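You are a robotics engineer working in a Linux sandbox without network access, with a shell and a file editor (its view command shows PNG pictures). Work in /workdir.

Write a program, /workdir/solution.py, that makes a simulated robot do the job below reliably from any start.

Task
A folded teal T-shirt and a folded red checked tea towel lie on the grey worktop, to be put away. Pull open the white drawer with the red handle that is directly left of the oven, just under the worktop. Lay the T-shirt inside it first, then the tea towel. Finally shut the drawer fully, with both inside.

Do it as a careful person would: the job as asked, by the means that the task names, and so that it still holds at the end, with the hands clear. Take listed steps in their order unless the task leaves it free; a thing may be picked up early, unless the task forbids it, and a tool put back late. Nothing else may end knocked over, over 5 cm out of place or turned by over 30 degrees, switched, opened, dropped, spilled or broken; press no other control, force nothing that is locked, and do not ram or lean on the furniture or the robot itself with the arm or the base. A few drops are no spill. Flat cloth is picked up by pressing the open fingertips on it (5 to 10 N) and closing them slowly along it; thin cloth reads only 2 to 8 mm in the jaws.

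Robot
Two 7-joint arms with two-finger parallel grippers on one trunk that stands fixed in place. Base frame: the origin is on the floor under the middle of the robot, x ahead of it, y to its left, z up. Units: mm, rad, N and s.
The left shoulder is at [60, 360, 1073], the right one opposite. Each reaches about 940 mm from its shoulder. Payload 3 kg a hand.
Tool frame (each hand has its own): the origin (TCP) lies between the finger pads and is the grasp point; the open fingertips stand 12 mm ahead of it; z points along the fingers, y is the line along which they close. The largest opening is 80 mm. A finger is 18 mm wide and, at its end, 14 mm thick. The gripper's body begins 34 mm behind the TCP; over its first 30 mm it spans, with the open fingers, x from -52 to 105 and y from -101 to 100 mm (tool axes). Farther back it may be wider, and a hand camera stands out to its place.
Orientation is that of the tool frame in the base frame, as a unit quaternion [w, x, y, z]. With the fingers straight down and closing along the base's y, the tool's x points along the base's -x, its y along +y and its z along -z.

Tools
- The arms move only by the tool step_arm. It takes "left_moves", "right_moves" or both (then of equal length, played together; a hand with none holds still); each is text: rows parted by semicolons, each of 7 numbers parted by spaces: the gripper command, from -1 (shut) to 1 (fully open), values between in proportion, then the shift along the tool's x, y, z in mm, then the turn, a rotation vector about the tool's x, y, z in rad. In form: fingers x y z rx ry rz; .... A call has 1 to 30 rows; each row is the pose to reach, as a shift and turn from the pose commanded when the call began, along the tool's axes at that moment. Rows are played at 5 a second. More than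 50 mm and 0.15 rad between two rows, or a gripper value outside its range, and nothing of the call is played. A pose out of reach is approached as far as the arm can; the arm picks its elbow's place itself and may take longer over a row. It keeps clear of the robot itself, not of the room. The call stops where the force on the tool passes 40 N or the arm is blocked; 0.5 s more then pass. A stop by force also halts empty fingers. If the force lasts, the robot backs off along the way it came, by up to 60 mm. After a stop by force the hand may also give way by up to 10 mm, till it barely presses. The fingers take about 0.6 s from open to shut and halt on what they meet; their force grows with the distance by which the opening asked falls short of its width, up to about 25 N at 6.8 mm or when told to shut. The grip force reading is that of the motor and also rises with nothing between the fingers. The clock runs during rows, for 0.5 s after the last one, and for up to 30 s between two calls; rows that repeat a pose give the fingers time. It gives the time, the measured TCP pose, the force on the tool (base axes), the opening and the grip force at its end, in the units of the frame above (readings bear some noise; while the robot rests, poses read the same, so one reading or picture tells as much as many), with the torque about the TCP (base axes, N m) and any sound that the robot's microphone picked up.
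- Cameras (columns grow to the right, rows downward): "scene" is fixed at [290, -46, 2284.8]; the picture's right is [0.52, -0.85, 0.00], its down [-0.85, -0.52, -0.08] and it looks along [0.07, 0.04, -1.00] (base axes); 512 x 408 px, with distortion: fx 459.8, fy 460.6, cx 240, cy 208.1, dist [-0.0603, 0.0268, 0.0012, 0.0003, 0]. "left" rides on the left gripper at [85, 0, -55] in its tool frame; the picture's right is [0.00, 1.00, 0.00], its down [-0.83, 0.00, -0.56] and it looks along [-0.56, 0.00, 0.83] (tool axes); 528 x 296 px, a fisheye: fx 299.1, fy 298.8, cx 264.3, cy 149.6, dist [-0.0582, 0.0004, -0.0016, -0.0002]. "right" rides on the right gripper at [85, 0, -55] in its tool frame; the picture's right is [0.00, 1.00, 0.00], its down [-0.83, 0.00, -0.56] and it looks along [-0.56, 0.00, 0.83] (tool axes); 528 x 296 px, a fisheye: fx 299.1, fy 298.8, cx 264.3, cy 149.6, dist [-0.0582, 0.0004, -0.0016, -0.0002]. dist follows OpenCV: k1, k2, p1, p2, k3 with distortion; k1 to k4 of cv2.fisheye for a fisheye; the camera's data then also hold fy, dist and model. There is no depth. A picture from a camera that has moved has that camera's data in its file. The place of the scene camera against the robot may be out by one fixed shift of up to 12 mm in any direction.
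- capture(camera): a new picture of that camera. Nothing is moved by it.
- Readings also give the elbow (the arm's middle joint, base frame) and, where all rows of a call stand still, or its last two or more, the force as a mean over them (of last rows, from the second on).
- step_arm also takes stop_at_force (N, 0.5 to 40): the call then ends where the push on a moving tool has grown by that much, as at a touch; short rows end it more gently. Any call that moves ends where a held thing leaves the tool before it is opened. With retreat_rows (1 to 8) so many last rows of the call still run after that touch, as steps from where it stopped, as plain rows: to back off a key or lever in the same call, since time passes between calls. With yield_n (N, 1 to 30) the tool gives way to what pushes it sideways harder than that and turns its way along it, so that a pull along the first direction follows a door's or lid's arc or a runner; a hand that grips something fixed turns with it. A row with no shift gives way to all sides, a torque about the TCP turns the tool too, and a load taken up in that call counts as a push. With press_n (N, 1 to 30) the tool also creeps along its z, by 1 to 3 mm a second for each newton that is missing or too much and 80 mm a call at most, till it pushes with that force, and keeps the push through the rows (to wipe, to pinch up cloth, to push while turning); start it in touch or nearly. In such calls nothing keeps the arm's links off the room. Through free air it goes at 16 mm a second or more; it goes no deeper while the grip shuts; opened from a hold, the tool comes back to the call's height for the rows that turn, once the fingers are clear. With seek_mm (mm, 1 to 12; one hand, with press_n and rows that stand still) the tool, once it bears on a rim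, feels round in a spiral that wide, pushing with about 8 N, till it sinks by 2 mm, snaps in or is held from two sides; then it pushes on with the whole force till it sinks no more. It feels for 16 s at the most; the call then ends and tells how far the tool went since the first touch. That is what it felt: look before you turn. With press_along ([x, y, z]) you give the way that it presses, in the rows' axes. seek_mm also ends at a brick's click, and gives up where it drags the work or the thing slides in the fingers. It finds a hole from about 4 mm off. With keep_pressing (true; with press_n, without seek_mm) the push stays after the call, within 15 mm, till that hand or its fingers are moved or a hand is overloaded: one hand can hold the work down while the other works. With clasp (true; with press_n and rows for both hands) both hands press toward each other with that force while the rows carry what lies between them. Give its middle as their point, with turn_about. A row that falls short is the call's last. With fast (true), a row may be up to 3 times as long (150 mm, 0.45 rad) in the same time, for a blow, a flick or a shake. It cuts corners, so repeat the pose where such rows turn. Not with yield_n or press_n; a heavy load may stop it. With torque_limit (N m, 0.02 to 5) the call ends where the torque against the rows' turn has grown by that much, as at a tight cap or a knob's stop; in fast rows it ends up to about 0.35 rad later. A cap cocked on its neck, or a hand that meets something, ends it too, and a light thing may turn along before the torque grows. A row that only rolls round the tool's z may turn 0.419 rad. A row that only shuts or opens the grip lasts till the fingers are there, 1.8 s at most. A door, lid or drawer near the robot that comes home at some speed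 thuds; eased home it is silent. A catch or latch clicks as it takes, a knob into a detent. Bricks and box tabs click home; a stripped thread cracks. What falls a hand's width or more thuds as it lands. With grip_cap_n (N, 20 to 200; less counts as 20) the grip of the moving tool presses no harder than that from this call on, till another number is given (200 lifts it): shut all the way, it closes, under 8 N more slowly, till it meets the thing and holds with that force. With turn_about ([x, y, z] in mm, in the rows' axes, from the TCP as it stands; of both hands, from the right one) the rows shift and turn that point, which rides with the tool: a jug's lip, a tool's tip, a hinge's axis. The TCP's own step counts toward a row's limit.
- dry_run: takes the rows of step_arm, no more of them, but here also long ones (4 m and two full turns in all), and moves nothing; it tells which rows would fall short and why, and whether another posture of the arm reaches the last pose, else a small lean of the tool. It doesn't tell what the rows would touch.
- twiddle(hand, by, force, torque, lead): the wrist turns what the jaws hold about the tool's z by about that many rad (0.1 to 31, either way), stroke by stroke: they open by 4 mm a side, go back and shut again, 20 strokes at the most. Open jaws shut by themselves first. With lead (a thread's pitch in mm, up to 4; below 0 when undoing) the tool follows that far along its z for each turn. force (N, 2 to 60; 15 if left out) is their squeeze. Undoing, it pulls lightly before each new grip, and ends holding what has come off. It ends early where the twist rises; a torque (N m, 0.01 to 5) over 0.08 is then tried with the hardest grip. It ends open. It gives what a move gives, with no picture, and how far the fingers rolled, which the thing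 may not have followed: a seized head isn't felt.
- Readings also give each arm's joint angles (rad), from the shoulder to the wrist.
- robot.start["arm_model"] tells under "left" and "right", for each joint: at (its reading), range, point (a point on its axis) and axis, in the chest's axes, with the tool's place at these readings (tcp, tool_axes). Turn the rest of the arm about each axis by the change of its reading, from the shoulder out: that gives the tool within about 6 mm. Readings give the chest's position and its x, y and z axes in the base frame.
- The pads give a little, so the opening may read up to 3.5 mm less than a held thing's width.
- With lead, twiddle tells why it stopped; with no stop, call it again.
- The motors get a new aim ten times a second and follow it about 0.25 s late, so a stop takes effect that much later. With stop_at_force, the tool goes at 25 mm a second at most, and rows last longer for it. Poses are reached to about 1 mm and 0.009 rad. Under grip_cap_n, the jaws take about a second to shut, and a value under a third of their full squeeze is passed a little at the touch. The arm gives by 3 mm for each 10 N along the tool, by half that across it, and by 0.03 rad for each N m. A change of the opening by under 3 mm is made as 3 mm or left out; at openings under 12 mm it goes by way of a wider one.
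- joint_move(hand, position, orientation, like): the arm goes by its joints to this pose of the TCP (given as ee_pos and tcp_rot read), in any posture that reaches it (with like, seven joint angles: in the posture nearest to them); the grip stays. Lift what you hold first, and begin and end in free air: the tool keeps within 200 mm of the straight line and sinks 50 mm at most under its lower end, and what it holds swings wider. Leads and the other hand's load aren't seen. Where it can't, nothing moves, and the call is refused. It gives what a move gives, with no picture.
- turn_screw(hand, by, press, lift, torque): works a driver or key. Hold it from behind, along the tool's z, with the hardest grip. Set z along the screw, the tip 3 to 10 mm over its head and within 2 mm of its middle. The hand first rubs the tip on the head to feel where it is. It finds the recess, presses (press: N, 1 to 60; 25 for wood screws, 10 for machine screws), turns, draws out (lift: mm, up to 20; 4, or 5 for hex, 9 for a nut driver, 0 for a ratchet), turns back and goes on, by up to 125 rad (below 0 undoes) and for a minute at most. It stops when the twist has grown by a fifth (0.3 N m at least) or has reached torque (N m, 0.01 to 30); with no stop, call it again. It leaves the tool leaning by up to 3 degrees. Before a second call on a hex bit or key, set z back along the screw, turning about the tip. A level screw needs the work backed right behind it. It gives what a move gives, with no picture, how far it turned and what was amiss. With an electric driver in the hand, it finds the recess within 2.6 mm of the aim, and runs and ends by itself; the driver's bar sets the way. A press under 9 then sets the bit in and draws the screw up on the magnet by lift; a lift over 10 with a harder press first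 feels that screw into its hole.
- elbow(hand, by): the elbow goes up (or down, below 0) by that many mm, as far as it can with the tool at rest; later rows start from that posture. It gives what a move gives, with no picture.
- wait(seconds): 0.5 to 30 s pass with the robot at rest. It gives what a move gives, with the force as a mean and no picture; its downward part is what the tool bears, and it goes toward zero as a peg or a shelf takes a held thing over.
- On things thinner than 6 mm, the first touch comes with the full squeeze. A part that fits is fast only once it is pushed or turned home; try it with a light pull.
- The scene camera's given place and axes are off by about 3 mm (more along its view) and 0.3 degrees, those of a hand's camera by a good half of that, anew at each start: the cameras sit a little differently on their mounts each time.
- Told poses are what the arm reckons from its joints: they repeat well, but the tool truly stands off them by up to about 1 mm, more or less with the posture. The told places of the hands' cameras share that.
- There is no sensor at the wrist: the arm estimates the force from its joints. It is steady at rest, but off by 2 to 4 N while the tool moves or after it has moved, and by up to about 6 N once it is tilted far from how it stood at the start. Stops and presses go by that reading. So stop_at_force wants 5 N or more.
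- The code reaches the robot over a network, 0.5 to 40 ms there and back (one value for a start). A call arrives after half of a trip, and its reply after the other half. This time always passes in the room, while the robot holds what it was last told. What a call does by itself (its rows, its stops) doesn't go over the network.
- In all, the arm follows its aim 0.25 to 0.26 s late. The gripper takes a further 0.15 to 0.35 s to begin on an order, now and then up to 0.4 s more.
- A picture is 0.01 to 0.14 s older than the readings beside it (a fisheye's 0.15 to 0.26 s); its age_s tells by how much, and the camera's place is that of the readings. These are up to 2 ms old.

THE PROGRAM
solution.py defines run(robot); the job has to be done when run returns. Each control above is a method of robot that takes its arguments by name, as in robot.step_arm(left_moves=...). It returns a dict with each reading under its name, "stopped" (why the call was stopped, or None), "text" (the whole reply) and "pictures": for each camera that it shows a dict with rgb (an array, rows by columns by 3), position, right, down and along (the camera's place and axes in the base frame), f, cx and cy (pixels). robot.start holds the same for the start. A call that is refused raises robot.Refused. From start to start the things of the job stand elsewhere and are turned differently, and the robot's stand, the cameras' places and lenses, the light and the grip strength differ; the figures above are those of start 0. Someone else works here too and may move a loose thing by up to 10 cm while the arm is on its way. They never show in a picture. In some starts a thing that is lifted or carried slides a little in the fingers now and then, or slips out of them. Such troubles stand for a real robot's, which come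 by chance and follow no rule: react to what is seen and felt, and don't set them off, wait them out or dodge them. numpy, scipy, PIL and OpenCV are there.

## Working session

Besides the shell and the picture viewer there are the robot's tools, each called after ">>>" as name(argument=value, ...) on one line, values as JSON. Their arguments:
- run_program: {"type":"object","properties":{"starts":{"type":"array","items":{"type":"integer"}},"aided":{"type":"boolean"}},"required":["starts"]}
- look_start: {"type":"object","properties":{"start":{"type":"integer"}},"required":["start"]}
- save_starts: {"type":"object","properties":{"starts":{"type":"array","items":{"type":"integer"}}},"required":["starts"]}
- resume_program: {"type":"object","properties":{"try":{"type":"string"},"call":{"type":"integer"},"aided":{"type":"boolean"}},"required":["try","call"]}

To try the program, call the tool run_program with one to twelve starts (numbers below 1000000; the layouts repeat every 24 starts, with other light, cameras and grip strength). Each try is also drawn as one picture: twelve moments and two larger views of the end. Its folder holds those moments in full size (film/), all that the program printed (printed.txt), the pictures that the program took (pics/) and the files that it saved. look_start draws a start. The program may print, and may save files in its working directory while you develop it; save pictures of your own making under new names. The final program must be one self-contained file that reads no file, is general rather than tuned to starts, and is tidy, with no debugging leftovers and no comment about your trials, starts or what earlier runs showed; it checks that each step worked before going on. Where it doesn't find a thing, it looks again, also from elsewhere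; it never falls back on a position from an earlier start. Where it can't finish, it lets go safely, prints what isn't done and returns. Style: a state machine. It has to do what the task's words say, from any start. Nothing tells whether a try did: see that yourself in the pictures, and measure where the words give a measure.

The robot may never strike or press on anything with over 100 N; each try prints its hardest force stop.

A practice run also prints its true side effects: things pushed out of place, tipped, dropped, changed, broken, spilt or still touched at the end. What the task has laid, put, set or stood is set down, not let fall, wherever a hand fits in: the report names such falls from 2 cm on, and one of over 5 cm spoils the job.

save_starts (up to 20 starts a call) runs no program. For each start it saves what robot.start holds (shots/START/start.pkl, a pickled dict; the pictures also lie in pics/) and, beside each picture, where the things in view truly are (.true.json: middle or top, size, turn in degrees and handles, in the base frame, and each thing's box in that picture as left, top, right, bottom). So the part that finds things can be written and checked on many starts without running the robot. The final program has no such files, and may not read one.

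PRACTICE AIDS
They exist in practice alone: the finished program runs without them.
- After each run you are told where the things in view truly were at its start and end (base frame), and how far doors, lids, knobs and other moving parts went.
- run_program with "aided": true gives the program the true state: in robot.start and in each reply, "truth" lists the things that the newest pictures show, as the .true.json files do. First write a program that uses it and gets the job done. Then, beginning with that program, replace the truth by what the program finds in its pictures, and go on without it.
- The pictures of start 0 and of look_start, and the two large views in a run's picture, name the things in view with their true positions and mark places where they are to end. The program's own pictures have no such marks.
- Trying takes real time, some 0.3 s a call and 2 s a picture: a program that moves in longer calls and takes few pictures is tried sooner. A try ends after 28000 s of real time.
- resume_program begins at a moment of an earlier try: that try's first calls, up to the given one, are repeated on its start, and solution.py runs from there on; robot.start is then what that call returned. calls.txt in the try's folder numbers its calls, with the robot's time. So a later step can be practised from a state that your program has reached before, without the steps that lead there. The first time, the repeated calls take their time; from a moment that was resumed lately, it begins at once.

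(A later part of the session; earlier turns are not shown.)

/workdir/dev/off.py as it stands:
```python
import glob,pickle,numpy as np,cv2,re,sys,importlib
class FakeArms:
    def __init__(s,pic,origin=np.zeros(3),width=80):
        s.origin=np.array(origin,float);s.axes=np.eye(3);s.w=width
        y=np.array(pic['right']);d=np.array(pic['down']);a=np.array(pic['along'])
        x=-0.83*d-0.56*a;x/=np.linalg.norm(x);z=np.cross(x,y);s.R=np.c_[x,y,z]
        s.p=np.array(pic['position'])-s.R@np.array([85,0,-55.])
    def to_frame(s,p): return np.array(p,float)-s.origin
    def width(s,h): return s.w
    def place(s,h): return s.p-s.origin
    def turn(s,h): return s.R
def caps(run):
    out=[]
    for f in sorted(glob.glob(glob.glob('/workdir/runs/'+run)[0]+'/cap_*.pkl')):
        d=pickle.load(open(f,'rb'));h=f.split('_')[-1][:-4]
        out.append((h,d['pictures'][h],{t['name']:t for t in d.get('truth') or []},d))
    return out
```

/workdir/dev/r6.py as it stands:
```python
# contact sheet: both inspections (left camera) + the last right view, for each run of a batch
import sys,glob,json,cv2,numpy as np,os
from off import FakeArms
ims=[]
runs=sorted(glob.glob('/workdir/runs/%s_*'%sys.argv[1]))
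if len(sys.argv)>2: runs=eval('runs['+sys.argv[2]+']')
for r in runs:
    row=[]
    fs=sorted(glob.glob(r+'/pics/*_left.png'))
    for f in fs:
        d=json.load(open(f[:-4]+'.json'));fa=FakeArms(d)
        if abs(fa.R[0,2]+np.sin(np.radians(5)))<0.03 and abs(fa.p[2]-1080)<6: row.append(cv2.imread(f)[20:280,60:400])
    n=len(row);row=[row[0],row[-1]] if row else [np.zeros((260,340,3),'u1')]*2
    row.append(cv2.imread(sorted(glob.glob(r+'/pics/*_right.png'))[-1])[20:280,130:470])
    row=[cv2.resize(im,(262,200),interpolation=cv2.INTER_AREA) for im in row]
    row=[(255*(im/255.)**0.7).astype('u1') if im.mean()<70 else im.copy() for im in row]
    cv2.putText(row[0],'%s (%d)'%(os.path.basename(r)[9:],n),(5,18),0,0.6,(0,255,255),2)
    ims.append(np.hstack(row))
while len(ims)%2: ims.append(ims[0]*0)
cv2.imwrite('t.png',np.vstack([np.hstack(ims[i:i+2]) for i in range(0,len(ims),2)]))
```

>>> run_program(starts=[511728,239667,623419,78356,116335,845265,150443,577576,919053,93625,800524,340098])

```text
start 511728: the program ran to its end; ended at 126 s after 81 calls; force stops 0; side effects: none; picture: runs/016_start511728/film.png
truly, at the start (base frame, mm): cooker side drawer middle [758.0, -80.0, 778.0], slid to 0.0 (shut 0.0, open 405.0); t-shirt middle [738.0, 182.0, 903.0], its own corners (two of the hem, then the upper outer ends) [[924.0, 137.0, 898.0], [926.0, 226.0, 898.0], [774.0, 116.0, 903.0], [785.0, 247.0, 899.0]], the middle of its top edge [893.0, 181.0, 896.0], 28% lying open; tea towel middle [750.0, -178.0, 893.0], its own corners [[583.0, -64.0, 891.0], [585.0, -69.0, 893.0], [592.0, -68.0, 894.0], [596.0, -68.0, 896.0]], 27% lying open; oven mode dial middle [544.0, -390.0, 807.0], turned to -0.0 degrees (shut 0.0, open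 270.0); hob plus key middle [644.0, -610.0, 896.0], slid to -0.0 (shut 0.0, open 2.0); hob one zone key middle [644.0, -670.0, 896.0], slid to -0.0 (shut 0.0, open 2.0); moka pot middle [805.0, -515.0, 940.0], turned -105.0 degrees; hob two zone key middle [644.0, -710.0, 896.0], slid to -0.0 (shut 0.0, open 2.0); oven temperature dial middle [544.0, -730.0, 807.0], turned to 0.0 degrees (shut 0.0, open 260.0); hob three zone key middle [644.0, -750.0, 896.0], slid to -0.0 (shut 0.0, open 2.0); hob four zone key middle [644.0, -790.0, 896.0], slid to -0.0 (shut 0.0, open 2.0)
truly, at the end (base frame, mm): cooker side drawer middle [758.0, -80.0, 778.0], slid to 0.0 (shut 0.0, open 405.0); oven mode dial middle [544.0, -390.0, 807.0], turned to -0.0 degrees (shut 0.0, open 270.0)
truly, parts that move: cooker side drawer slides from 0 (shut) to 405 (open) mm: 0 at the start, 0 to 368 on the way, 0 at the end; oven mode dial turns from 0 (shut) to 270 (open) degrees: -0 at the start, -0 to -0 on the way, -0 at the end; hob plus key slides from 0 (shut) to 2 (open) mm: -0 at the start, -0 to -0 on the way, -0 at the end; hob one zone key slides from 0 (shut) to 2 (open) mm: -0 at the start, -0 to -0 on the way, -0 at the end; hob two zone key slides from 0 (shut) to 2 (open) mm: -0 at the start, -0 to -0 on the way, -0 at the end; oven temperature dial turns from 0 (shut) to 260 (open) degrees: 0 at the start, 0 to 0 on the way, 0 at the end; hob three zone key slides from 0 (shut) to 2 (open) mm: -0 at the start, -0 to -0 on the way, -0 at the end; hob four zone key slides from 0 (shut) to 2 (open) mm: -0 at the start, -0 to -0 on the way, -0 at the end
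The T-shirt and the tea towel are in the drawer, and it is shut.

start 239667: the program ran to its end; ended at 131 s after 88 calls; force stops 0; side effects: none; picture: runs/016_start239667/film.png
truly, at the start (base frame, mm): cooker side drawer middle [758.0, 20.0, 778.0], slid to 0.0 (shut 0.0, open 405.0); t-shirt middle [738.0, 282.0, 903.0], its own corners (two of the hem, then the upper outer ends) [[924.0, 237.0, 898.0], [926.0, 326.0, 898.0], [774.0, 216.0, 903.0], [785.0, 347.0, 899.0]], the middle of its top edge [893.0, 281.0, 896.0], 28% lying open; tea towel middle [750.0, -78.0, 893.0], its own corners [[583.0, 36.0, 891.0], [585.0, 31.0, 893.0], [592.0, 32.0, 894.0], [596.0, 32.0, 896.0]], 27% lying open; oven mode dial middle [544.0, -290.0, 807.0], turned to -0.0 degrees (shut 0.0, open 270.0); hob power key middle [644.0, -430.0, 896.0], slid to -0.0 (shut 0.0, open 2.0); hob minus key middle [644.0, -470.0, 896.0], slid to -0.0 (shut 0.0, open 2.0); hob plus key middle [644.0, -510.0, 896.0], slid to -0.0 (shut 0.0, open 2.0); moka pot middle [805.0, -415.0, 940.0], turned -105.0 degrees; hob one zone key middle [644.0, -570.0, 896.0], slid to -0.0 (shut 0.0, open 2.0)
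truly, at the end (base frame, mm): cooker side drawer middle [758.0, 20.0, 778.0], slid to 0.0 (shut 0.0, open 405.0); oven mode dial middle [544.0, -290.0, 807.0], turned to -0.0 degrees (shut 0.0, open 270.0); hob power key middle [644.0, -430.0, 896.0], slid to -0.0 (shut 0.0, open 2.0); hob minus key middle [644.0, -470.0, 896.0], slid to -0.0 (shut 0.0, open 2.0)
truly, parts that move: cooker side drawer slides from 0 (shut) to 405 (open) mm: 0 at the start, 0 to 366.1 on the way, 0 at the end; oven mode dial turns from 0 (shut) to 270 (open) degrees: -0 at the start, -0 to -0 on the way, -0 at the end; hob power key slides from 0 (shut) to 2 (open) mm: -0 at the start, -0 to -0 on the way, -0 at the end; hob minus key slides from 0 (shut) to 2 (open) mm: -0 at the start, -0 to -0 on the way, -0 at the end; hob plus key slides from 0 (shut) to 2 (open) mm: -0 at the start, -0 to -0 on the way, -0 at the end; hob one zone key slides from 0 (shut) to 2 (open) mm: -0 at the start, -0 to -0 on the way, -0 at the end; dishwasher start button slides from 0 (shut) to 2 (open) mm: -0 at the start, -0 to -0 on the way, -0 at the end; cooker side door turns from 0 (shut) to 92 (open) degrees: 0 at the start, 0 to 0 on the way, 0 at the end
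The T-shirt and the tea towel are in the drawer, and it is shut.

start 623419: the program ran to its end; ended at 127 s after 82 calls; force stops 0; side effects: none; picture: runs/016_start623419/film.png
truly, at the start (base frame, mm): cooker side drawer middle [758.0, -130.0, 778.0], slid to 0.0 (shut 0.0, open 405.0); t-shirt middle [738.0, 132.0, 903.0], its own corners (two of the hem, then the upper outer ends) [[924.0, 87.0, 898.0], [926.0, 176.0, 898.0], [774.0, 66.0, 903.0], [785.0, 197.0, 899.0]], the middle of its top edge [893.0, 131.0, 896.0], 28% lying open; tea towel middle [750.0, -228.0, 893.0], its own corners [[583.0, -114.0, 891.0], [585.0, -119.0, 893.0], [592.0, -118.0, 894.0], [596.0, -118.0, 896.0]], 27% lying open; oven mode dial middle [544.0, -440.0, 807.0], turned to 0.0 degrees (shut 0.0, open 270.0); hob plus key middle [644.0, -660.0, 896.0], slid to -0.0 (shut 0.0, open 2.0); hob one zone key middle [644.0, -720.0, 896.0], slid to -0.0 (shut 0.0, open 2.0); moka pot top middle [799.0, -589.0, 1034.0], turned -105.0 degrees; moka pot middle [805.0, -565.0, 940.0], turned -105.0 degrees; moka pot lid middle [804.0, -565.0, 1087.0], turned to -0.0 degrees (shut 0.0, open 105.0); hob two zone key middle [644.0, -760.0, 896.0], slid to -0.0 (shut 0.0, open 2.0); oven temperature dial middle [544.0, -780.0, 807.0], turned to -0.0 degrees (shut 0.0, open 260.0); hob three zone key middle [644.0, -800.0, 896.0], slid to -0.0 (shut 0.0, open 2.0)
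truly, at the end (base frame, mm): cooker side drawer middle [758.0, -130.0, 778.0], slid to 0.0 (shut 0.0, open 405.0); oven mode dial middle [544.0, -440.0, 807.0], turned to 0.0 degrees (shut 0.0, open 270.0)
truly, parts that move: cooker side drawer slides from 0 (shut) to 405 (open) mm: 0 at the start, 0 to 366.4 on the way, 0 at the end; oven mode dial turns from 0 (shut) to 270 (open) degrees: 0 at the start, 0 to 0 on the way, 0 at the end; hob plus key slides from 0 (shut) to 2 (open) mm: -0 at the start, -0 to -0 on the way, -0 at the end; hob one zone key slides from 0 (shut) to 2 (open) mm: -0 at the start, -0 to -0 on the way, -0 at the end; moka pot lid turns from 0 (shut) to 105 (open) degrees: -0 at the start, -0 to -0 on the way, -0 at the end; hob two zone key slides from 0 (shut) to 2 (open) mm: -0 at the start, -0 to -0 on the way, -0 at the end; oven temperature dial turns from 0 (shut) to 260 (open) degrees: -0 at the start, -0 to -0 on the way, -0 at the end; hob three zone key slides from 0 (shut) to 2 (open) mm: -0 at the start, -0 to -0 on the way, -0 at the end
The T-shirt and the tea towel are in the drawer, and it is shut.

start 78356: the program ran to its end; ended at 134 s after 89 calls; force stops 0; side effects: none; picture: runs/016_start78356/film.png
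truly, at the start (base frame, mm): cooker side drawer middle [808.0, 70.0, 778.0], slid to 0.0 (shut 0.0, open 405.0); t-shirt middle [788.0, 332.0, 903.0], its own corners (two of the hem, then the upper outer ends) [[974.0, 287.0, 898.0], [976.0, 376.0, 898.0], [824.0, 266.0, 903.0], [835.0, 397.0, 899.0]], the middle of its top edge [943.0, 331.0, 896.0], 28% lying open; tea towel middle [800.0, -28.0, 893.0], its own corners [[633.0, 86.0, 891.0], [635.0, 81.0, 893.0], [642.0, 82.0, 894.0], [646.0, 82.0, 896.0]], 27% lying open; oven mode dial middle [594.0, -240.0, 807.0], turned to -0.0 degrees (shut 0.0, open 270.0); hob power key middle [694.0, -380.0, 896.0], slid to -0.0 (shut 0.0, open 2.0); hob minus key middle [694.0, -420.0, 896.0], slid to -0.0 (shut 0.0, open 2.0); hob plus key middle [694.0, -460.0, 896.0], slid to -0.0 (shut 0.0, open 2.0); moka pot top middle [849.0, -389.0, 1034.0], turned -105.0 degrees; moka pot middle [855.0, -365.0, 940.0], turned -105.0 degrees; moka pot lid middle [854.0, -365.0, 1087.0], turned to -0.0 degrees (shut 0.0, open 105.0); hob one zone key middle [694.0, -520.0, 896.0], slid to -0.0 (shut 0.0, open 2.0)
truly, at the end (base frame, mm): cooker side drawer middle [808.0, 70.0, 778.0], slid to 0.0 (shut 0.0, open 405.0); oven mode dial middle [594.0, -240.0, 807.0], turned to -0.0 degrees (shut 0.0, open 270.0); hob power key middle [694.0, -380.0, 896.0], slid to -0.0 (shut 0.0, open 2.0); hob minus key middle [694.0, -420.0, 896.0], slid to -0.0 (shut 0.0, open 2.0)
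truly, parts that move: cooker side drawer slides from 0 (shut) to 405 (open) mm: 0 at the start, 0 to 397 on the way, 0 at the end; oven mode dial turns from 0 (shut) to 270 (open) degrees: -0 at the start, -0 to -0 on the way, -0 at the end; hob power key slides from 0 (shut) to 2 (open) mm: -0 at the start, -0 to -0 on the way, -0 at the end; hob minus key slides from 0 (shut) to 2 (open) mm: -0 at the start, -0 to -0 on the way, -0 at the end; hob plus key slides from 0 (shut) to 2 (open) mm: -0 at the start, -0 to -0 on the way, -0 at the end; moka pot lid turns from 0 (shut) to 105 (open) degrees: -0 at the start, -0 to -0 on the way, -0 at the end; hob one zone key slides from 0 (shut) to 2 (open) mm: -0 at the start, -0 to -0 on the way, -0 at the end; cooker side door turns from 0 (shut) to 92 (open) degrees: 0 at the start, 0 to 0 on the way, 0 at the end
The T-shirt and the tea towel are in the drawer, and it is shut.

start 116335: the program ran to its end; ended at 140 s after 81 calls; force stops 0; side effects: none; picture: runs/016_start116335/film.png
truly, at the start (base frame, mm): cooker side drawer middle [808.0, -30.0, 778.0], slid to 0.0 (shut 0.0, open 405.0); t-shirt middle [788.0, 232.0, 903.0], its own corners (two of the hem, then the upper outer ends) [[974.0, 187.0, 898.0], [976.0, 276.0, 898.0], [824.0, 166.0, 903.0], [835.0, 297.0, 899.0]], the middle of its top edge [943.0, 231.0, 896.0], 28% lying open; tea towel middle [800.0, -128.0, 893.0], its own corners [[633.0, -14.0, 891.0], [635.0, -19.0, 893.0], [642.0, -18.0, 894.0], [646.0, -18.0, 896.0]], 27% lying open; hob power key middle [694.0, -480.0, 896.0], slid to -0.0 (shut 0.0, open 2.0); oven mode dial middle [594.0, -340.0, 807.0], turned to -0.0 degrees (shut 0.0, open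 270.0); hob minus key middle [694.0, -520.0, 896.0], slid to -0.0 (shut 0.0, open 2.0); hob plus key middle [694.0, -560.0, 896.0], slid to -0.0 (shut 0.0, open 2.0); moka pot top middle [849.0, -538.0, 1034.0], turned -105.0 degrees; hob one zone key middle [694.0, -620.0, 896.0], slid to -0.0 (shut 0.0, open 2.0); moka pot middle [855.0, -514.0, 940.0], turned -105.0 degrees; hob two zone key middle [694.0, -660.0, 896.0], slid to -0.0 (shut 0.0, open 2.0); hob three zone key middle [694.0, -700.0, 896.0], slid to -0.0 (shut 0.0, open 2.0); oven temperature dial middle [594.0, -680.0, 807.0], turned to 0.0 degrees (shut 0.0, open 260.0); hob four zone key middle [694.0, -740.0, 896.0], slid to -0.0 (shut 0.0, open 2.0)
truly, at the end (base frame, mm): cooker side drawer middle [808.0, -30.0, 778.0], slid to 0.0 (shut 0.0, open 405.0); oven mode dial middle [594.0, -340.0, 807.0], turned to -0.0 degrees (shut 0.0, open 270.0)
truly, parts that move: cooker side drawer slides from 0 (shut) to 405 (open) mm: 0 at the start, 0 to 396.3 on the way, 0 at the end; hob power key slides from 0 (shut) to 2 (open) mm: -0 at the start, -0 to -0 on the way, -0 at the end; oven mode dial turns from 0 (shut) to 270 (open) degrees: -0 at the start, -0 to -0 on the way, -0 at the end; hob minus key slides from 0 (shut) to 2 (open) mm: -0 at the start, -0 to -0 on the way, -0 at the end; hob plus key slides from 0 (shut) to 2 (open) mm: -0 at the start, -0 to -0 on the way, -0 at the end; hob one zone key slides from 0 (shut) to 2 (open) mm: -0 at the start, -0 to -0 on the way, -0 at the end; hob two zone key slides from 0 (shut) to 2 (open) mm: -0 at the start, -0 to -0 on the way, -0 at the end; hob three zone key slides from 0 (shut) to 2 (open) mm: -0 at the start, -0 to -0 on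 the way, -0 at the end
The T-shirt and the tea towel are in the drawer, and it is shut.

start 845265: the program ran to its end; ended at 132 s after 84 calls; force stops 0; side effects: none; picture: runs/016_start845265/film.png
truly, at the start (base frame, mm): cooker side drawer middle [858.0, -80.0, 778.0], slid to 0.0 (shut 0.0, open 405.0); t-shirt middle [838.0, 182.0, 903.0], its own corners (two of the hem, then the upper outer ends) [[1024.0, 137.0, 898.0], [1026.0, 226.0, 898.0], [874.0, 116.0, 903.0], [885.0, 246.0, 899.0]], the middle of its top edge [993.0, 181.0, 896.0], 28% lying open; tea towel middle [850.0, -179.0, 893.0], its own corners [[683.0, -65.0, 891.0], [685.0, -69.0, 893.0], [692.0, -68.0, 894.0], [696.0, -68.0, 896.0]], 27% lying open; oven mode dial middle [643.0, -390.0, 807.0], turned to -0.0 degrees (shut 0.0, open 270.0); hob power key middle [744.0, -530.0, 896.0], slid to -0.0 (shut 0.0, open 2.0); hob minus key middle [744.0, -570.0, 896.0], slid to -0.0 (shut 0.0, open 2.0); dishwasher start button middle [647.0, 562.0, 771.0], slid to -0.0 (shut 0.0, open 2.0)
truly, at the end (base frame, mm): cooker side drawer middle [858.0, -80.0, 778.0], slid to 0.2 (shut 0.0, open 405.0); oven mode dial middle [643.0, -390.0, 807.0], turned to -0.0 degrees (shut 0.0, open 270.0)
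truly, parts that move: cooker side drawer slides from 0 (shut) to 405 (open) mm: 0 at the start, 0 to 395.6 on the way, 0.2 at the end; oven mode dial turns from 0 (shut) to 270 (open) degrees: -0 at the start, -0 to -0 on the way, -0 at the end; hob power key slides from 0 (shut) to 2 (open) mm: -0 at the start, -0 to -0 on the way, -0 at the end; hob minus key slides from 0 (shut) to 2 (open) mm: -0 at the start, -0 to -0 on the way, -0 at the end; dishwasher start button slides from 0 (shut) to 2 (open) mm: -0 at the start, -0 to -0 on the way, -0 at the end; hob plus key slides from 0 (shut) to 2 (open) mm: -0 at the start, -0 to -0 on the way, -0 at the end; cooker side door turns from 0 (shut) to 92 (open) degrees: 0 at the start, 0 to 0 on the way, 0 at the end; moka pot lid turns from 0 (shut) to 105 (open) degrees: -0 at the start, -0 to -0 on the way, -0 at the end
The T-shirt and the tea towel are in the drawer, and it is shut.

start 150443: the program ran to its end; ended at 134 s after 83 calls; force stops 0; side effects: none; picture: runs/016_start150443/film.png
truly, at the start (base frame, mm): cooker side drawer middle [858.0, -130.0, 778.0], slid to 0.0 (shut 0.0, open 405.0); t-shirt middle [838.0, 132.0, 903.0], its own corners (two of the hem, then the upper outer ends) [[1024.0, 87.0, 898.0], [1026.0, 176.0, 898.0], [874.0, 66.0, 903.0], [885.0, 197.0, 899.0]], the middle of its top edge [993.0, 131.0, 896.0], 28% lying open; tea towel middle [850.0, -228.0, 893.0], its own corners [[683.0, -114.0, 891.0], [685.0, -119.0, 893.0], [692.0, -118.0, 894.0], [696.0, -118.0, 896.0]], 27% lying open; oven mode dial middle [644.0, -440.0, 807.0], turned to -0.0 degrees (shut 0.0, open 270.0); hob power key middle [744.0, -580.0, 896.0], slid to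 -0.0 (shut 0.0, open 2.0); hob minus key middle [744.0, -620.0, 896.0], slid to -0.0 (shut 0.0, open 2.0); hob plus key middle [744.0, -660.0, 896.0], slid to -0.0 (shut 0.0, open 2.0); hob one zone key middle [744.0, -720.0, 896.0], slid to -0.0 (shut 0.0, open 2.0); oven temperature dial middle [644.0, -780.0, 807.0], turned to 0.0 degrees (shut 0.0, open 260.0); hob two zone key middle [744.0, -760.0, 896.0], slid to -0.0 (shut 0.0, open 2.0); moka pot middle [905.0, -565.0, 940.0], turned -105.0 degrees; moka pot top middle [899.0, -589.0, 1034.0], turned -105.0 degrees; hob three zone key middle [744.0, -800.0, 896.0], slid to -0.0 (shut 0.0, open 2.0)
truly, at the end (base frame, mm): cooker side drawer middle [858.0, -130.0, 778.0], slid to 0.0 (shut 0.0, open 405.0); oven mode dial middle [644.0, -440.0, 807.0], turned to -0.0 degrees (shut 0.0, open 270.0)
truly, parts that move: cooker side drawer slides from 0 (shut) to 405 (open) mm: 0 at the start, 0 to 395.9 on the way, 0 at the end; oven mode dial turns from 0 (shut) to 270 (open) degrees: -0 at the start, -0 to -0 on the way, -0 at the end; hob power key slides from 0 (shut) to 2 (open) mm: -0 at the start, -0 to -0 on the way, -0 at the end; hob minus key slides from 0 (shut) to 2 (open) mm: -0 at the start, -0 to -0 on the way, -0 at the end; hob plus key slides from 0 (shut) to 2 (open) mm: -0 at the start, -0 to -0 on the way, -0 at the end; hob one zone key slides from 0 (shut) to 2 (open) mm: -0 at the start, -0 to -0 on the way, -0 at the end; oven temperature dial turns from 0 (shut) to 260 (open) degrees: 0 at the start, 0 to 0 on the way, 0 at the end; hob two zone key slides from 0 (shut) to 2 (open) mm: -0 at the start, -0 to -0 on the way, -0 at the end
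The T-shirt and the tea towel are in the drawer, and it is shut.

start 577576: the program ran to its end; ended at 137 s after 87 calls; force stops 0; side effects: none; picture: runs/016_start577576/film.png
truly, at the start (base frame, mm): cooker side drawer middle [858.0, -30.0, 778.0], slid to 0.0 (shut 0.0, open 405.0); t-shirt middle [838.0, 232.0, 903.0], its own corners (two of the hem, then the upper outer ends) [[1024.0, 187.0, 898.0], [1026.0, 276.0, 898.0], [874.0, 166.0, 903.0], [885.0, 296.0, 899.0]], the middle of its top edge [993.0, 231.0, 896.0], 28% lying open; tea towel middle [850.0, -129.0, 893.0], its own corners [[683.0, -15.0, 891.0], [685.0, -19.0, 893.0], [692.0, -18.0, 894.0], [696.0, -18.0, 896.0]], 27% lying open; oven mode dial middle [644.0, -340.0, 807.0], turned to -0.0 degrees (shut 0.0, open 270.0); hob power key middle [744.0, -480.0, 896.0], slid to -0.0 (shut 0.0, open 2.0); hob minus key middle [744.0, -520.0, 896.0], slid to -0.0 (shut 0.0, open 2.0); hob plus key middle [744.0, -560.0, 896.0], slid to -0.0 (shut 0.0, open 2.0); moka pot middle [905.0, -465.0, 940.0], turned -105.0 degrees; moka pot top middle [898.0, -489.0, 1034.0], turned -105.0 degrees; hob one zone key middle [744.0, -620.0, 896.0], slid to -0.0 (shut 0.0, open 2.0); moka pot lid middle [904.0, -466.0, 1087.0], turned to -0.0 degrees (shut 0.0, open 105.0); hob two zone key middle [744.0, -660.0, 896.0], slid to -0.0 (shut 0.0, open 2.0)
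truly, at the end (base frame, mm): cooker side drawer middle [858.0, -30.0, 778.0], slid to 0.2 (shut 0.0, open 405.0); oven mode dial middle [644.0, -340.0, 807.0], turned to -0.0 degrees (shut 0.0, open 270.0)
truly, parts that move: cooker side drawer slides from 0 (shut) to 405 (open) mm: 0 at the start, 0 to 397.1 on the way, 0.2 at the end; oven mode dial turns from 0 (shut) to 270 (open) degrees: -0 at the start, -0 to -0 on the way, -0 at the end; hob power key slides from 0 (shut) to 2 (open) mm: -0 at the start, -0 to -0 on the way, -0 at the end; hob minus key slides from 0 (shut) to 2 (open) mm: -0 at the start, -0 to -0 on the way, -0 at the end; hob plus key slides from 0 (shut) to 2 (open) mm: -0 at the start, -0 to -0 on the way, -0 at the end; hob one zone key slides from 0 (shut) to 2 (open) mm: -0 at the start, -0 to -0 on the way, -0 at the end; moka pot lid turns from 0 (shut) to 105 (open) degrees: -0 at the start, -0 to -0 on the way, -0 at the end; hob two zone key slides from 0 (shut) to 2 (open) mm: -0 at the start, -0 to -0 on the way, -0 at the end
The T-shirt and the tea towel are in the drawer, and it is shut.

start 919053: the program ran to its end; ended at 134 s after 92 calls; force stops 0; side effects: none; picture: runs/016_start919053/film.png
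truly, at the start (base frame, mm): cooker side drawer middle [858.0, 20.0, 778.0], slid to 0.0 (shut 0.0, open 405.0); t-shirt middle [838.0, 282.0, 903.0], its own corners (two of the hem, then the upper outer ends) [[1024.0, 237.0, 898.0], [1026.0, 326.0, 898.0], [874.0, 216.0, 903.0], [885.0, 346.0, 899.0]], the middle of its top edge [993.0, 281.0, 896.0], 28% lying open; tea towel middle [850.0, -79.0, 893.0], its own corners [[683.0, 35.0, 891.0], [685.0, 31.0, 893.0], [692.0, 32.0, 894.0], [696.0, 32.0, 896.0]], 27% lying open; oven mode dial middle [644.0, -290.0, 807.0], turned to -0.0 degrees (shut 0.0, open 270.0); hob minus key middle [744.0, -470.0, 896.0], slid to -0.0 (shut 0.0, open 2.0); hob plus key middle [744.0, -510.0, 896.0], slid to -0.0 (shut 0.0, open 2.0); moka pot top middle [898.0, -439.0, 1034.0], turned -105.0 degrees; moka pot lid middle [904.0, -416.0, 1087.0], turned to -0.0 degrees (shut 0.0, open 105.0); hob one zone key middle [744.0, -570.0, 896.0], slid to -0.0 (shut 0.0, open 2.0); moka pot middle [905.0, -415.0, 940.0], turned -105.0 degrees
truly, at the end (base frame, mm): cooker side drawer middle [858.0, 20.0, 778.0], slid to -0.0 (shut 0.0, open 405.0); oven mode dial middle [644.0, -290.0, 807.0], turned to -0.0 degrees (shut 0.0, open 270.0)
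truly, parts that move: cooker side drawer slides from 0 (shut) to 405 (open) mm: 0 at the start, 0 to 398.1 on the way, -0 at the end; oven mode dial turns from 0 (shut) to 270 (open) degrees: -0 at the start, -0 to -0 on the way, -0 at the end; hob minus key slides from 0 (shut) to 2 (open) mm: -0 at the start, -0 to -0 on the way, -0 at the end; hob plus key slides from 0 (shut) to 2 (open) mm: -0 at the start, -0 to -0 on the way, -0 at the end; moka pot lid turns from 0 (shut) to 105 (open) degrees: -0 at the start, -0 to -0 on the way, -0 at the end; hob one zone key slides from 0 (shut) to 2 (open) mm: -0 at the start, -0 to -0 on the way, -0 at the end; cooker side door turns from 0 (shut) to 92 (open) degrees: 0 at the start, 0 to 0 on the way, 0 at the end; dishwasher start button slides from 0 (shut) to 2 (open) mm: -0 at the start, -0 to -0 on the way, -0 at the end
The T-shirt and the tea towel are in the drawer, and it is shut.

start 93625: the program ran to its end; ended at 129 s after 88 calls; force stops 0; side effects: none; picture: runs/016_start93625/film.png
truly, at the start (base frame, mm): cooker side drawer middle [808.0, 70.0, 778.0], slid to 0.0 (shut 0.0, open 405.0); t-shirt middle [788.0, 332.0, 903.0], its own corners (two of the hem, then the upper outer ends) [[974.0, 287.0, 898.0], [976.0, 376.0, 898.0], [824.0, 266.0, 903.0], [835.0, 396.0, 899.0]], the middle of its top edge [943.0, 331.0, 896.0], 28% lying open; tea towel middle [800.0, -29.0, 893.0], its own corners [[633.0, 86.0, 891.0], [635.0, 81.0, 893.0], [642.0, 82.0, 894.0], [646.0, 82.0, 896.0]], 27% lying open; oven mode dial middle [594.0, -240.0, 807.0], turned to 0.0 degrees (shut 0.0, open 270.0); hob power key middle [694.0, -380.0, 896.0], slid to -0.0 (shut 0.0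, open 2.0); moka pot top middle [848.0, -389.0, 1034.0], turned -105.0 degrees; moka pot middle [855.0, -365.0, 940.0], turned -105.0 degrees; moka pot lid middle [854.0, -366.0, 1087.0], turned to -0.0 degrees (shut 0.0, open 105.0); hob minus key middle [694.0, -420.0, 896.0], slid to -0.0 (shut 0.0, open 2.0); hob plus key middle [694.0, -460.0, 896.0], slid to -0.0 (shut 0.0, open 2.0); hob one zone key middle [694.0, -520.0, 896.0], slid to -0.0 (shut 0.0, open 2.0); hob two zone key middle [694.0, -560.0, 896.0], slid to -0.0 (shut 0.0, open 2.0)
truly, at the end (base frame, mm): cooker side drawer middle [808.0, 70.0, 778.0], slid to 0.0 (shut 0.0, open 405.0); oven mode dial middle [594.0, -240.0, 807.0], turned to 0.0 degrees (shut 0.0, open 270.0); hob power key middle [694.0, -380.0, 896.0], slid to -0.0 (shut 0.0, open 2.0); hob minus key middle [694.0, -420.0, 896.0], slid to -0.0 (shut 0.0, open 2.0)
truly, parts that move: cooker side drawer slides from 0 (shut) to 405 (open) mm: 0 at the start, 0 to 396.1 on the way, 0 at the end; oven mode dial turns from 0 (shut) to 270 (open) degrees: 0 at the start, 0 to 0 on the way, 0 at the end; hob power key slides from 0 (shut) to 2 (open) mm: -0 at the start, -0 to -0 on the way, -0 at the end; moka pot lid turns from 0 (shut) to 105 (open) degrees: -0 at the start, -0 to -0 on the way, -0 at the end; hob minus key slides from 0 (shut) to 2 (open) mm: -0 at the start, -0 to -0 on the way, -0 at the end; hob plus key slides from 0 (shut) to 2 (open) mm: -0 at the start, -0 to -0 on the way, -0 at the end; hob one zone key slides from 0 (shut) to 2 (open) mm: -0 at the start, -0 to -0 on the way, -0 at the end; hob two zone key slides from 0 (shut) to 2 (open) mm: -0 at the start, -0 to -0 on the way, -0 at the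 end
The T-shirt and the tea towel are in the drawer, and it is shut.

start 800524: the program ran to its end; ended at 131 s after 82 calls; force stops 0; side effects: none; picture: runs/016_start800524/film.png
truly, at the start (base frame, mm): cooker side drawer middle [858.0, -130.0, 778.0], slid to 0.0 (shut 0.0, open 405.0); t-shirt middle [838.0, 132.0, 903.0], its own corners (two of the hem, then the upper outer ends) [[1024.0, 87.0, 898.0], [1026.0, 176.0, 898.0], [874.0, 66.0, 903.0], [885.0, 197.0, 899.0]], the middle of its top edge [993.0, 131.0, 896.0], 28% lying open; tea towel middle [850.0, -228.0, 893.0], its own corners [[683.0, -114.0, 891.0], [685.0, -119.0, 893.0], [692.0, -118.0, 894.0], [696.0, -118.0, 896.0]], 27% lying open; oven mode dial middle [644.0, -440.0, 807.0], turned to -0.0 degrees (shut 0.0, open 270.0); hob minus key middle [744.0, -620.0, 896.0], slid to -0.0 (shut 0.0, open 2.0); hob plus key middle [744.0, -660.0, 896.0], slid to -0.0 (shut 0.0, open 2.0); hob one zone key middle [744.0, -720.0, 896.0], slid to -0.0 (shut 0.0, open 2.0); moka pot middle [905.0, -565.0, 940.0], turned -105.0 degrees
truly, at the end (base frame, mm): cooker side drawer middle [858.0, -130.0, 778.0], slid to 0.0 (shut 0.0, open 405.0); oven mode dial middle [644.0, -440.0, 807.0], turned to -0.0 degrees (shut 0.0, open 270.0)
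truly, parts that move: cooker side drawer slides from 0 (shut) to 405 (open) mm: 0 at the start, 0 to 395.8 on the way, 0 at the end; oven mode dial turns from 0 (shut) to 270 (open) degrees: -0 at the start, -0 to -0 on the way, -0 at the end; hob minus key slides from 0 (shut) to 2 (open) mm: -0 at the start, -0 to -0 on the way, -0 at the end; hob plus key slides from 0 (shut) to 2 (open) mm: -0 at the start, -0 to -0 on the way, -0 at the end; hob one zone key slides from 0 (shut) to 2 (open) mm: -0 at the start, -0 to -0 on the way, -0 at the end; cooker side door turns from 0 (shut) to 92 (open) degrees: 0 at the start, 0 to 0 on the way, 0 at the end; dishwasher start button slides from 0 (shut) to 2 (open) mm: -0 at the start, -0 to -0 on the way, -0 at the end; hob power key slides from 0 (shut) to 2 (open) mm: -0 at the start, -0 to -0 on the way, -0 at the end
The T-shirt and the tea towel are in the drawer, and it is shut.

start 340098: the program ran to its end; ended at 131 s after 84 calls; force stops 0; side effects: none; picture: runs/016_start340098/film.png
truly, at the start (base frame, mm): cooker side drawer middle [758.0, -80.0, 778.0], slid to 0.0 (shut 0.0, open 405.0); t-shirt middle [738.0, 182.0, 903.0], its own corners (two of the hem, then the upper outer ends) [[924.0, 137.0, 898.0], [926.0, 226.0, 898.0], [774.0, 116.0, 903.0], [785.0, 247.0, 899.0]], the middle of its top edge [893.0, 181.0, 896.0], 28% lying open; tea towel middle [750.0, -178.0, 893.0], its own corners [[583.0, -64.0, 891.0], [585.0, -69.0, 893.0], [592.0, -68.0, 894.0], [596.0, -68.0, 896.0]], 27% lying open; oven mode dial middle [544.0, -390.0, 807.0], turned to 0.0 degrees (shut 0.0, open 270.0); hob power key middle [644.0, -530.0, 896.0], slid to -0.0 (shut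 0.0, open 2.0); hob minus key middle [644.0, -570.0, 896.0], slid to -0.0 (shut 0.0, open 2.0); hob plus key middle [644.0, -610.0, 896.0], slid to -0.0 (shut 0.0, open 2.0); hob one zone key middle [644.0, -670.0, 896.0], slid to -0.0 (shut 0.0, open 2.0); moka pot middle [805.0, -607.0, 940.0], turned -105.0 degrees; moka pot top middle [799.0, -631.0, 1034.0], turned -105.0 degrees; hob two zone key middle [644.0, -710.0, 896.0], slid to -0.0 (shut 0.0, open 2.0)
truly, at the end (base frame, mm): cooker side drawer middle [758.0, -80.0, 778.0], slid to 0.0 (shut 0.0, open 405.0); oven mode dial middle [544.0, -390.0, 807.0], turned to 0.0 degrees (shut 0.0, open 270.0)
truly, parts that move: cooker side drawer slides from 0 (shut) to 405 (open) mm: 0 at the start, 0 to 366.1 on the way, 0 at the end; oven mode dial turns from 0 (shut) to 270 (open) degrees: 0 at the start, 0 to 0 on the way, 0 at the end; hob power key slides from 0 (shut) to 2 (open) mm: -0 at the start, -0 to -0 on the way, -0 at the end; hob minus key slides from 0 (shut) to 2 (open) mm: -0 at the start, -0 to -0 on the way, -0 at the end; hob plus key slides from 0 (shut) to 2 (open) mm: -0 at the start, -0 to -0 on the way, -0 at the end; hob one zone key slides from 0 (shut) to 2 (open) mm: -0 at the start, -0 to -0 on the way, -0 at the end; hob two zone key slides from 0 (shut) to 2 (open) mm: -0 at the start, -0 to -0 on the way, -0 at the end; moka pot lid turns from 0 (shut) to 105 (open) degrees: -0 at the start, -0 to -0 on the way, -0 at the end
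The T-shirt and the tea towel are in the drawer, and it is shut.
```

```bash
cd /workdir/dev; python3 r6.py 016; cmp ../solution.py ../runs/016_start511728/solution.py && echo same; cd ../runs; for r in 016_*; do echo -n "${r:9} "; awk '{c=substr($4,1,1); if($4=="step_arm")c="s"; if($4=="joint_move")c="J"; if($4=="capture")c="C"; if($4=="dry_run")c="d"; printf "%s",c} END{print ""}' $r/calls.txt; done
```

```text
same
116335 ssCCssssCsssssssssssssssCCddsCCssssssssssCCsCCddsCCssssssssssCCsJssCsssssssssssCC
150443 ssCCssssCsssssssssssssssCCddsCCsssssssssssCCsCCddsCCsssssssssssCCsJssCsssssssssssCC
239667 ssCCssssCsssssssssssssssCCddsCCssssssssssssssCCsCCsCCddsCCssssssssssCCsJssCsssssssssssCC
340098 ssCCssssCsssssssssssssssCCddsCCssssssssssssCCsCCddsCCsssssssssssCCsJssCsssssssssssCC
511728 ssCCssssCsssssssssssssssCCddsCCssssssssssCCsCCddsCCssssssssssCCsJssCsssssssssssCC
577576 ssCCssssCsssssssssssssssCCddsCCssssssssssssCCsCCsCCddsCCsssssssssssCCsJssCsssssssssssCC
623419 ssCCssssCsssssssssssssssCCddsCCssssssssssCCsCCddsCCsssssssssssCCsJssCsssssssssssCC
78356 ssCCssssCsssssssssssssssCCsCCddddsCCssssssssssCCsCCsCCddsCCssssssssssCCsJssCsssssssssssCC
800524 ssCCssssCsssssssssssssssCCddsCCssssssssssCCsCCddsCCsssssssssssCCsJssCsssssssssssCC
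845265 ssCCssssCsssssssssssssssCCddsCCssssssssssCCsCCsCCddsCCssssssssssCCsJssCsssssssssssCC
919053 ssCCssssCsssssssssssssssCCsCCddddsCCssssssssssssCCsCCsCCddsCCsssssssssssCCsJssCsssssssssssCC
93625 ssCCssssCsssssssssssssssCCsCCddsCCssssssssssCCsCCsCCddsCCsssssssssssCCsJssCsssssssssssCC
```

View /workdir/dev/t.png

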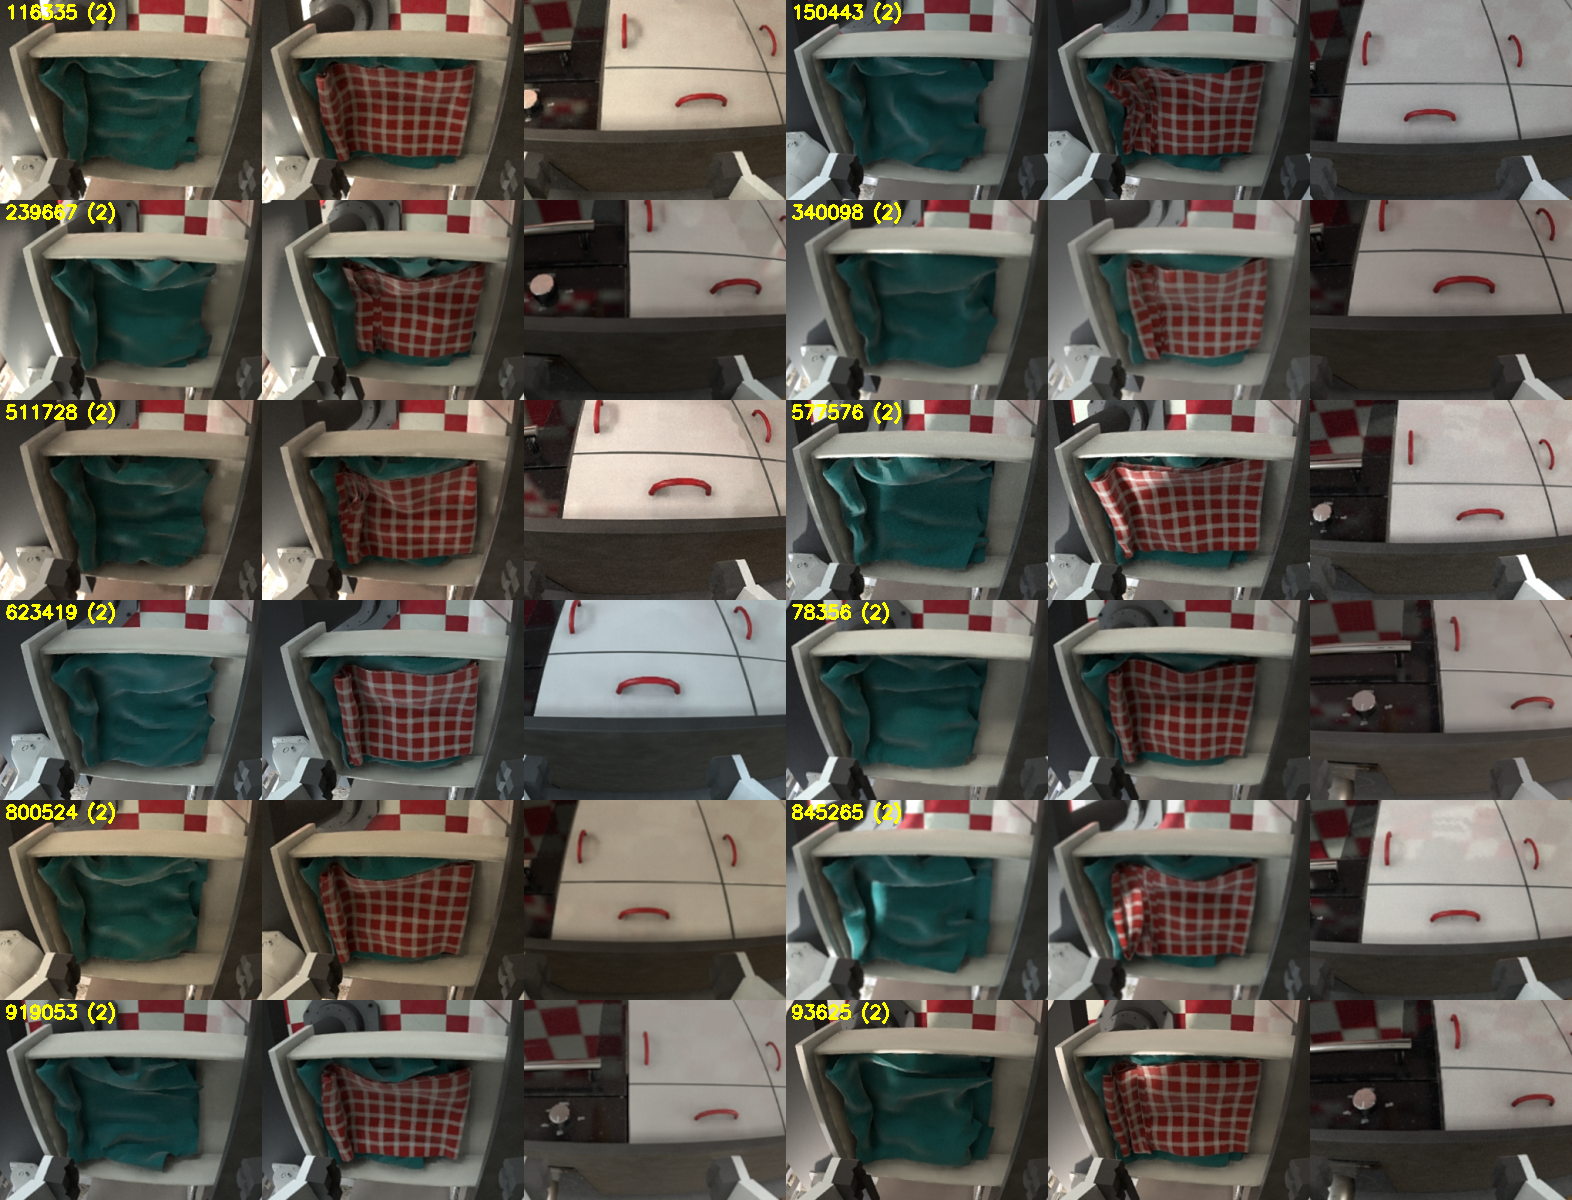

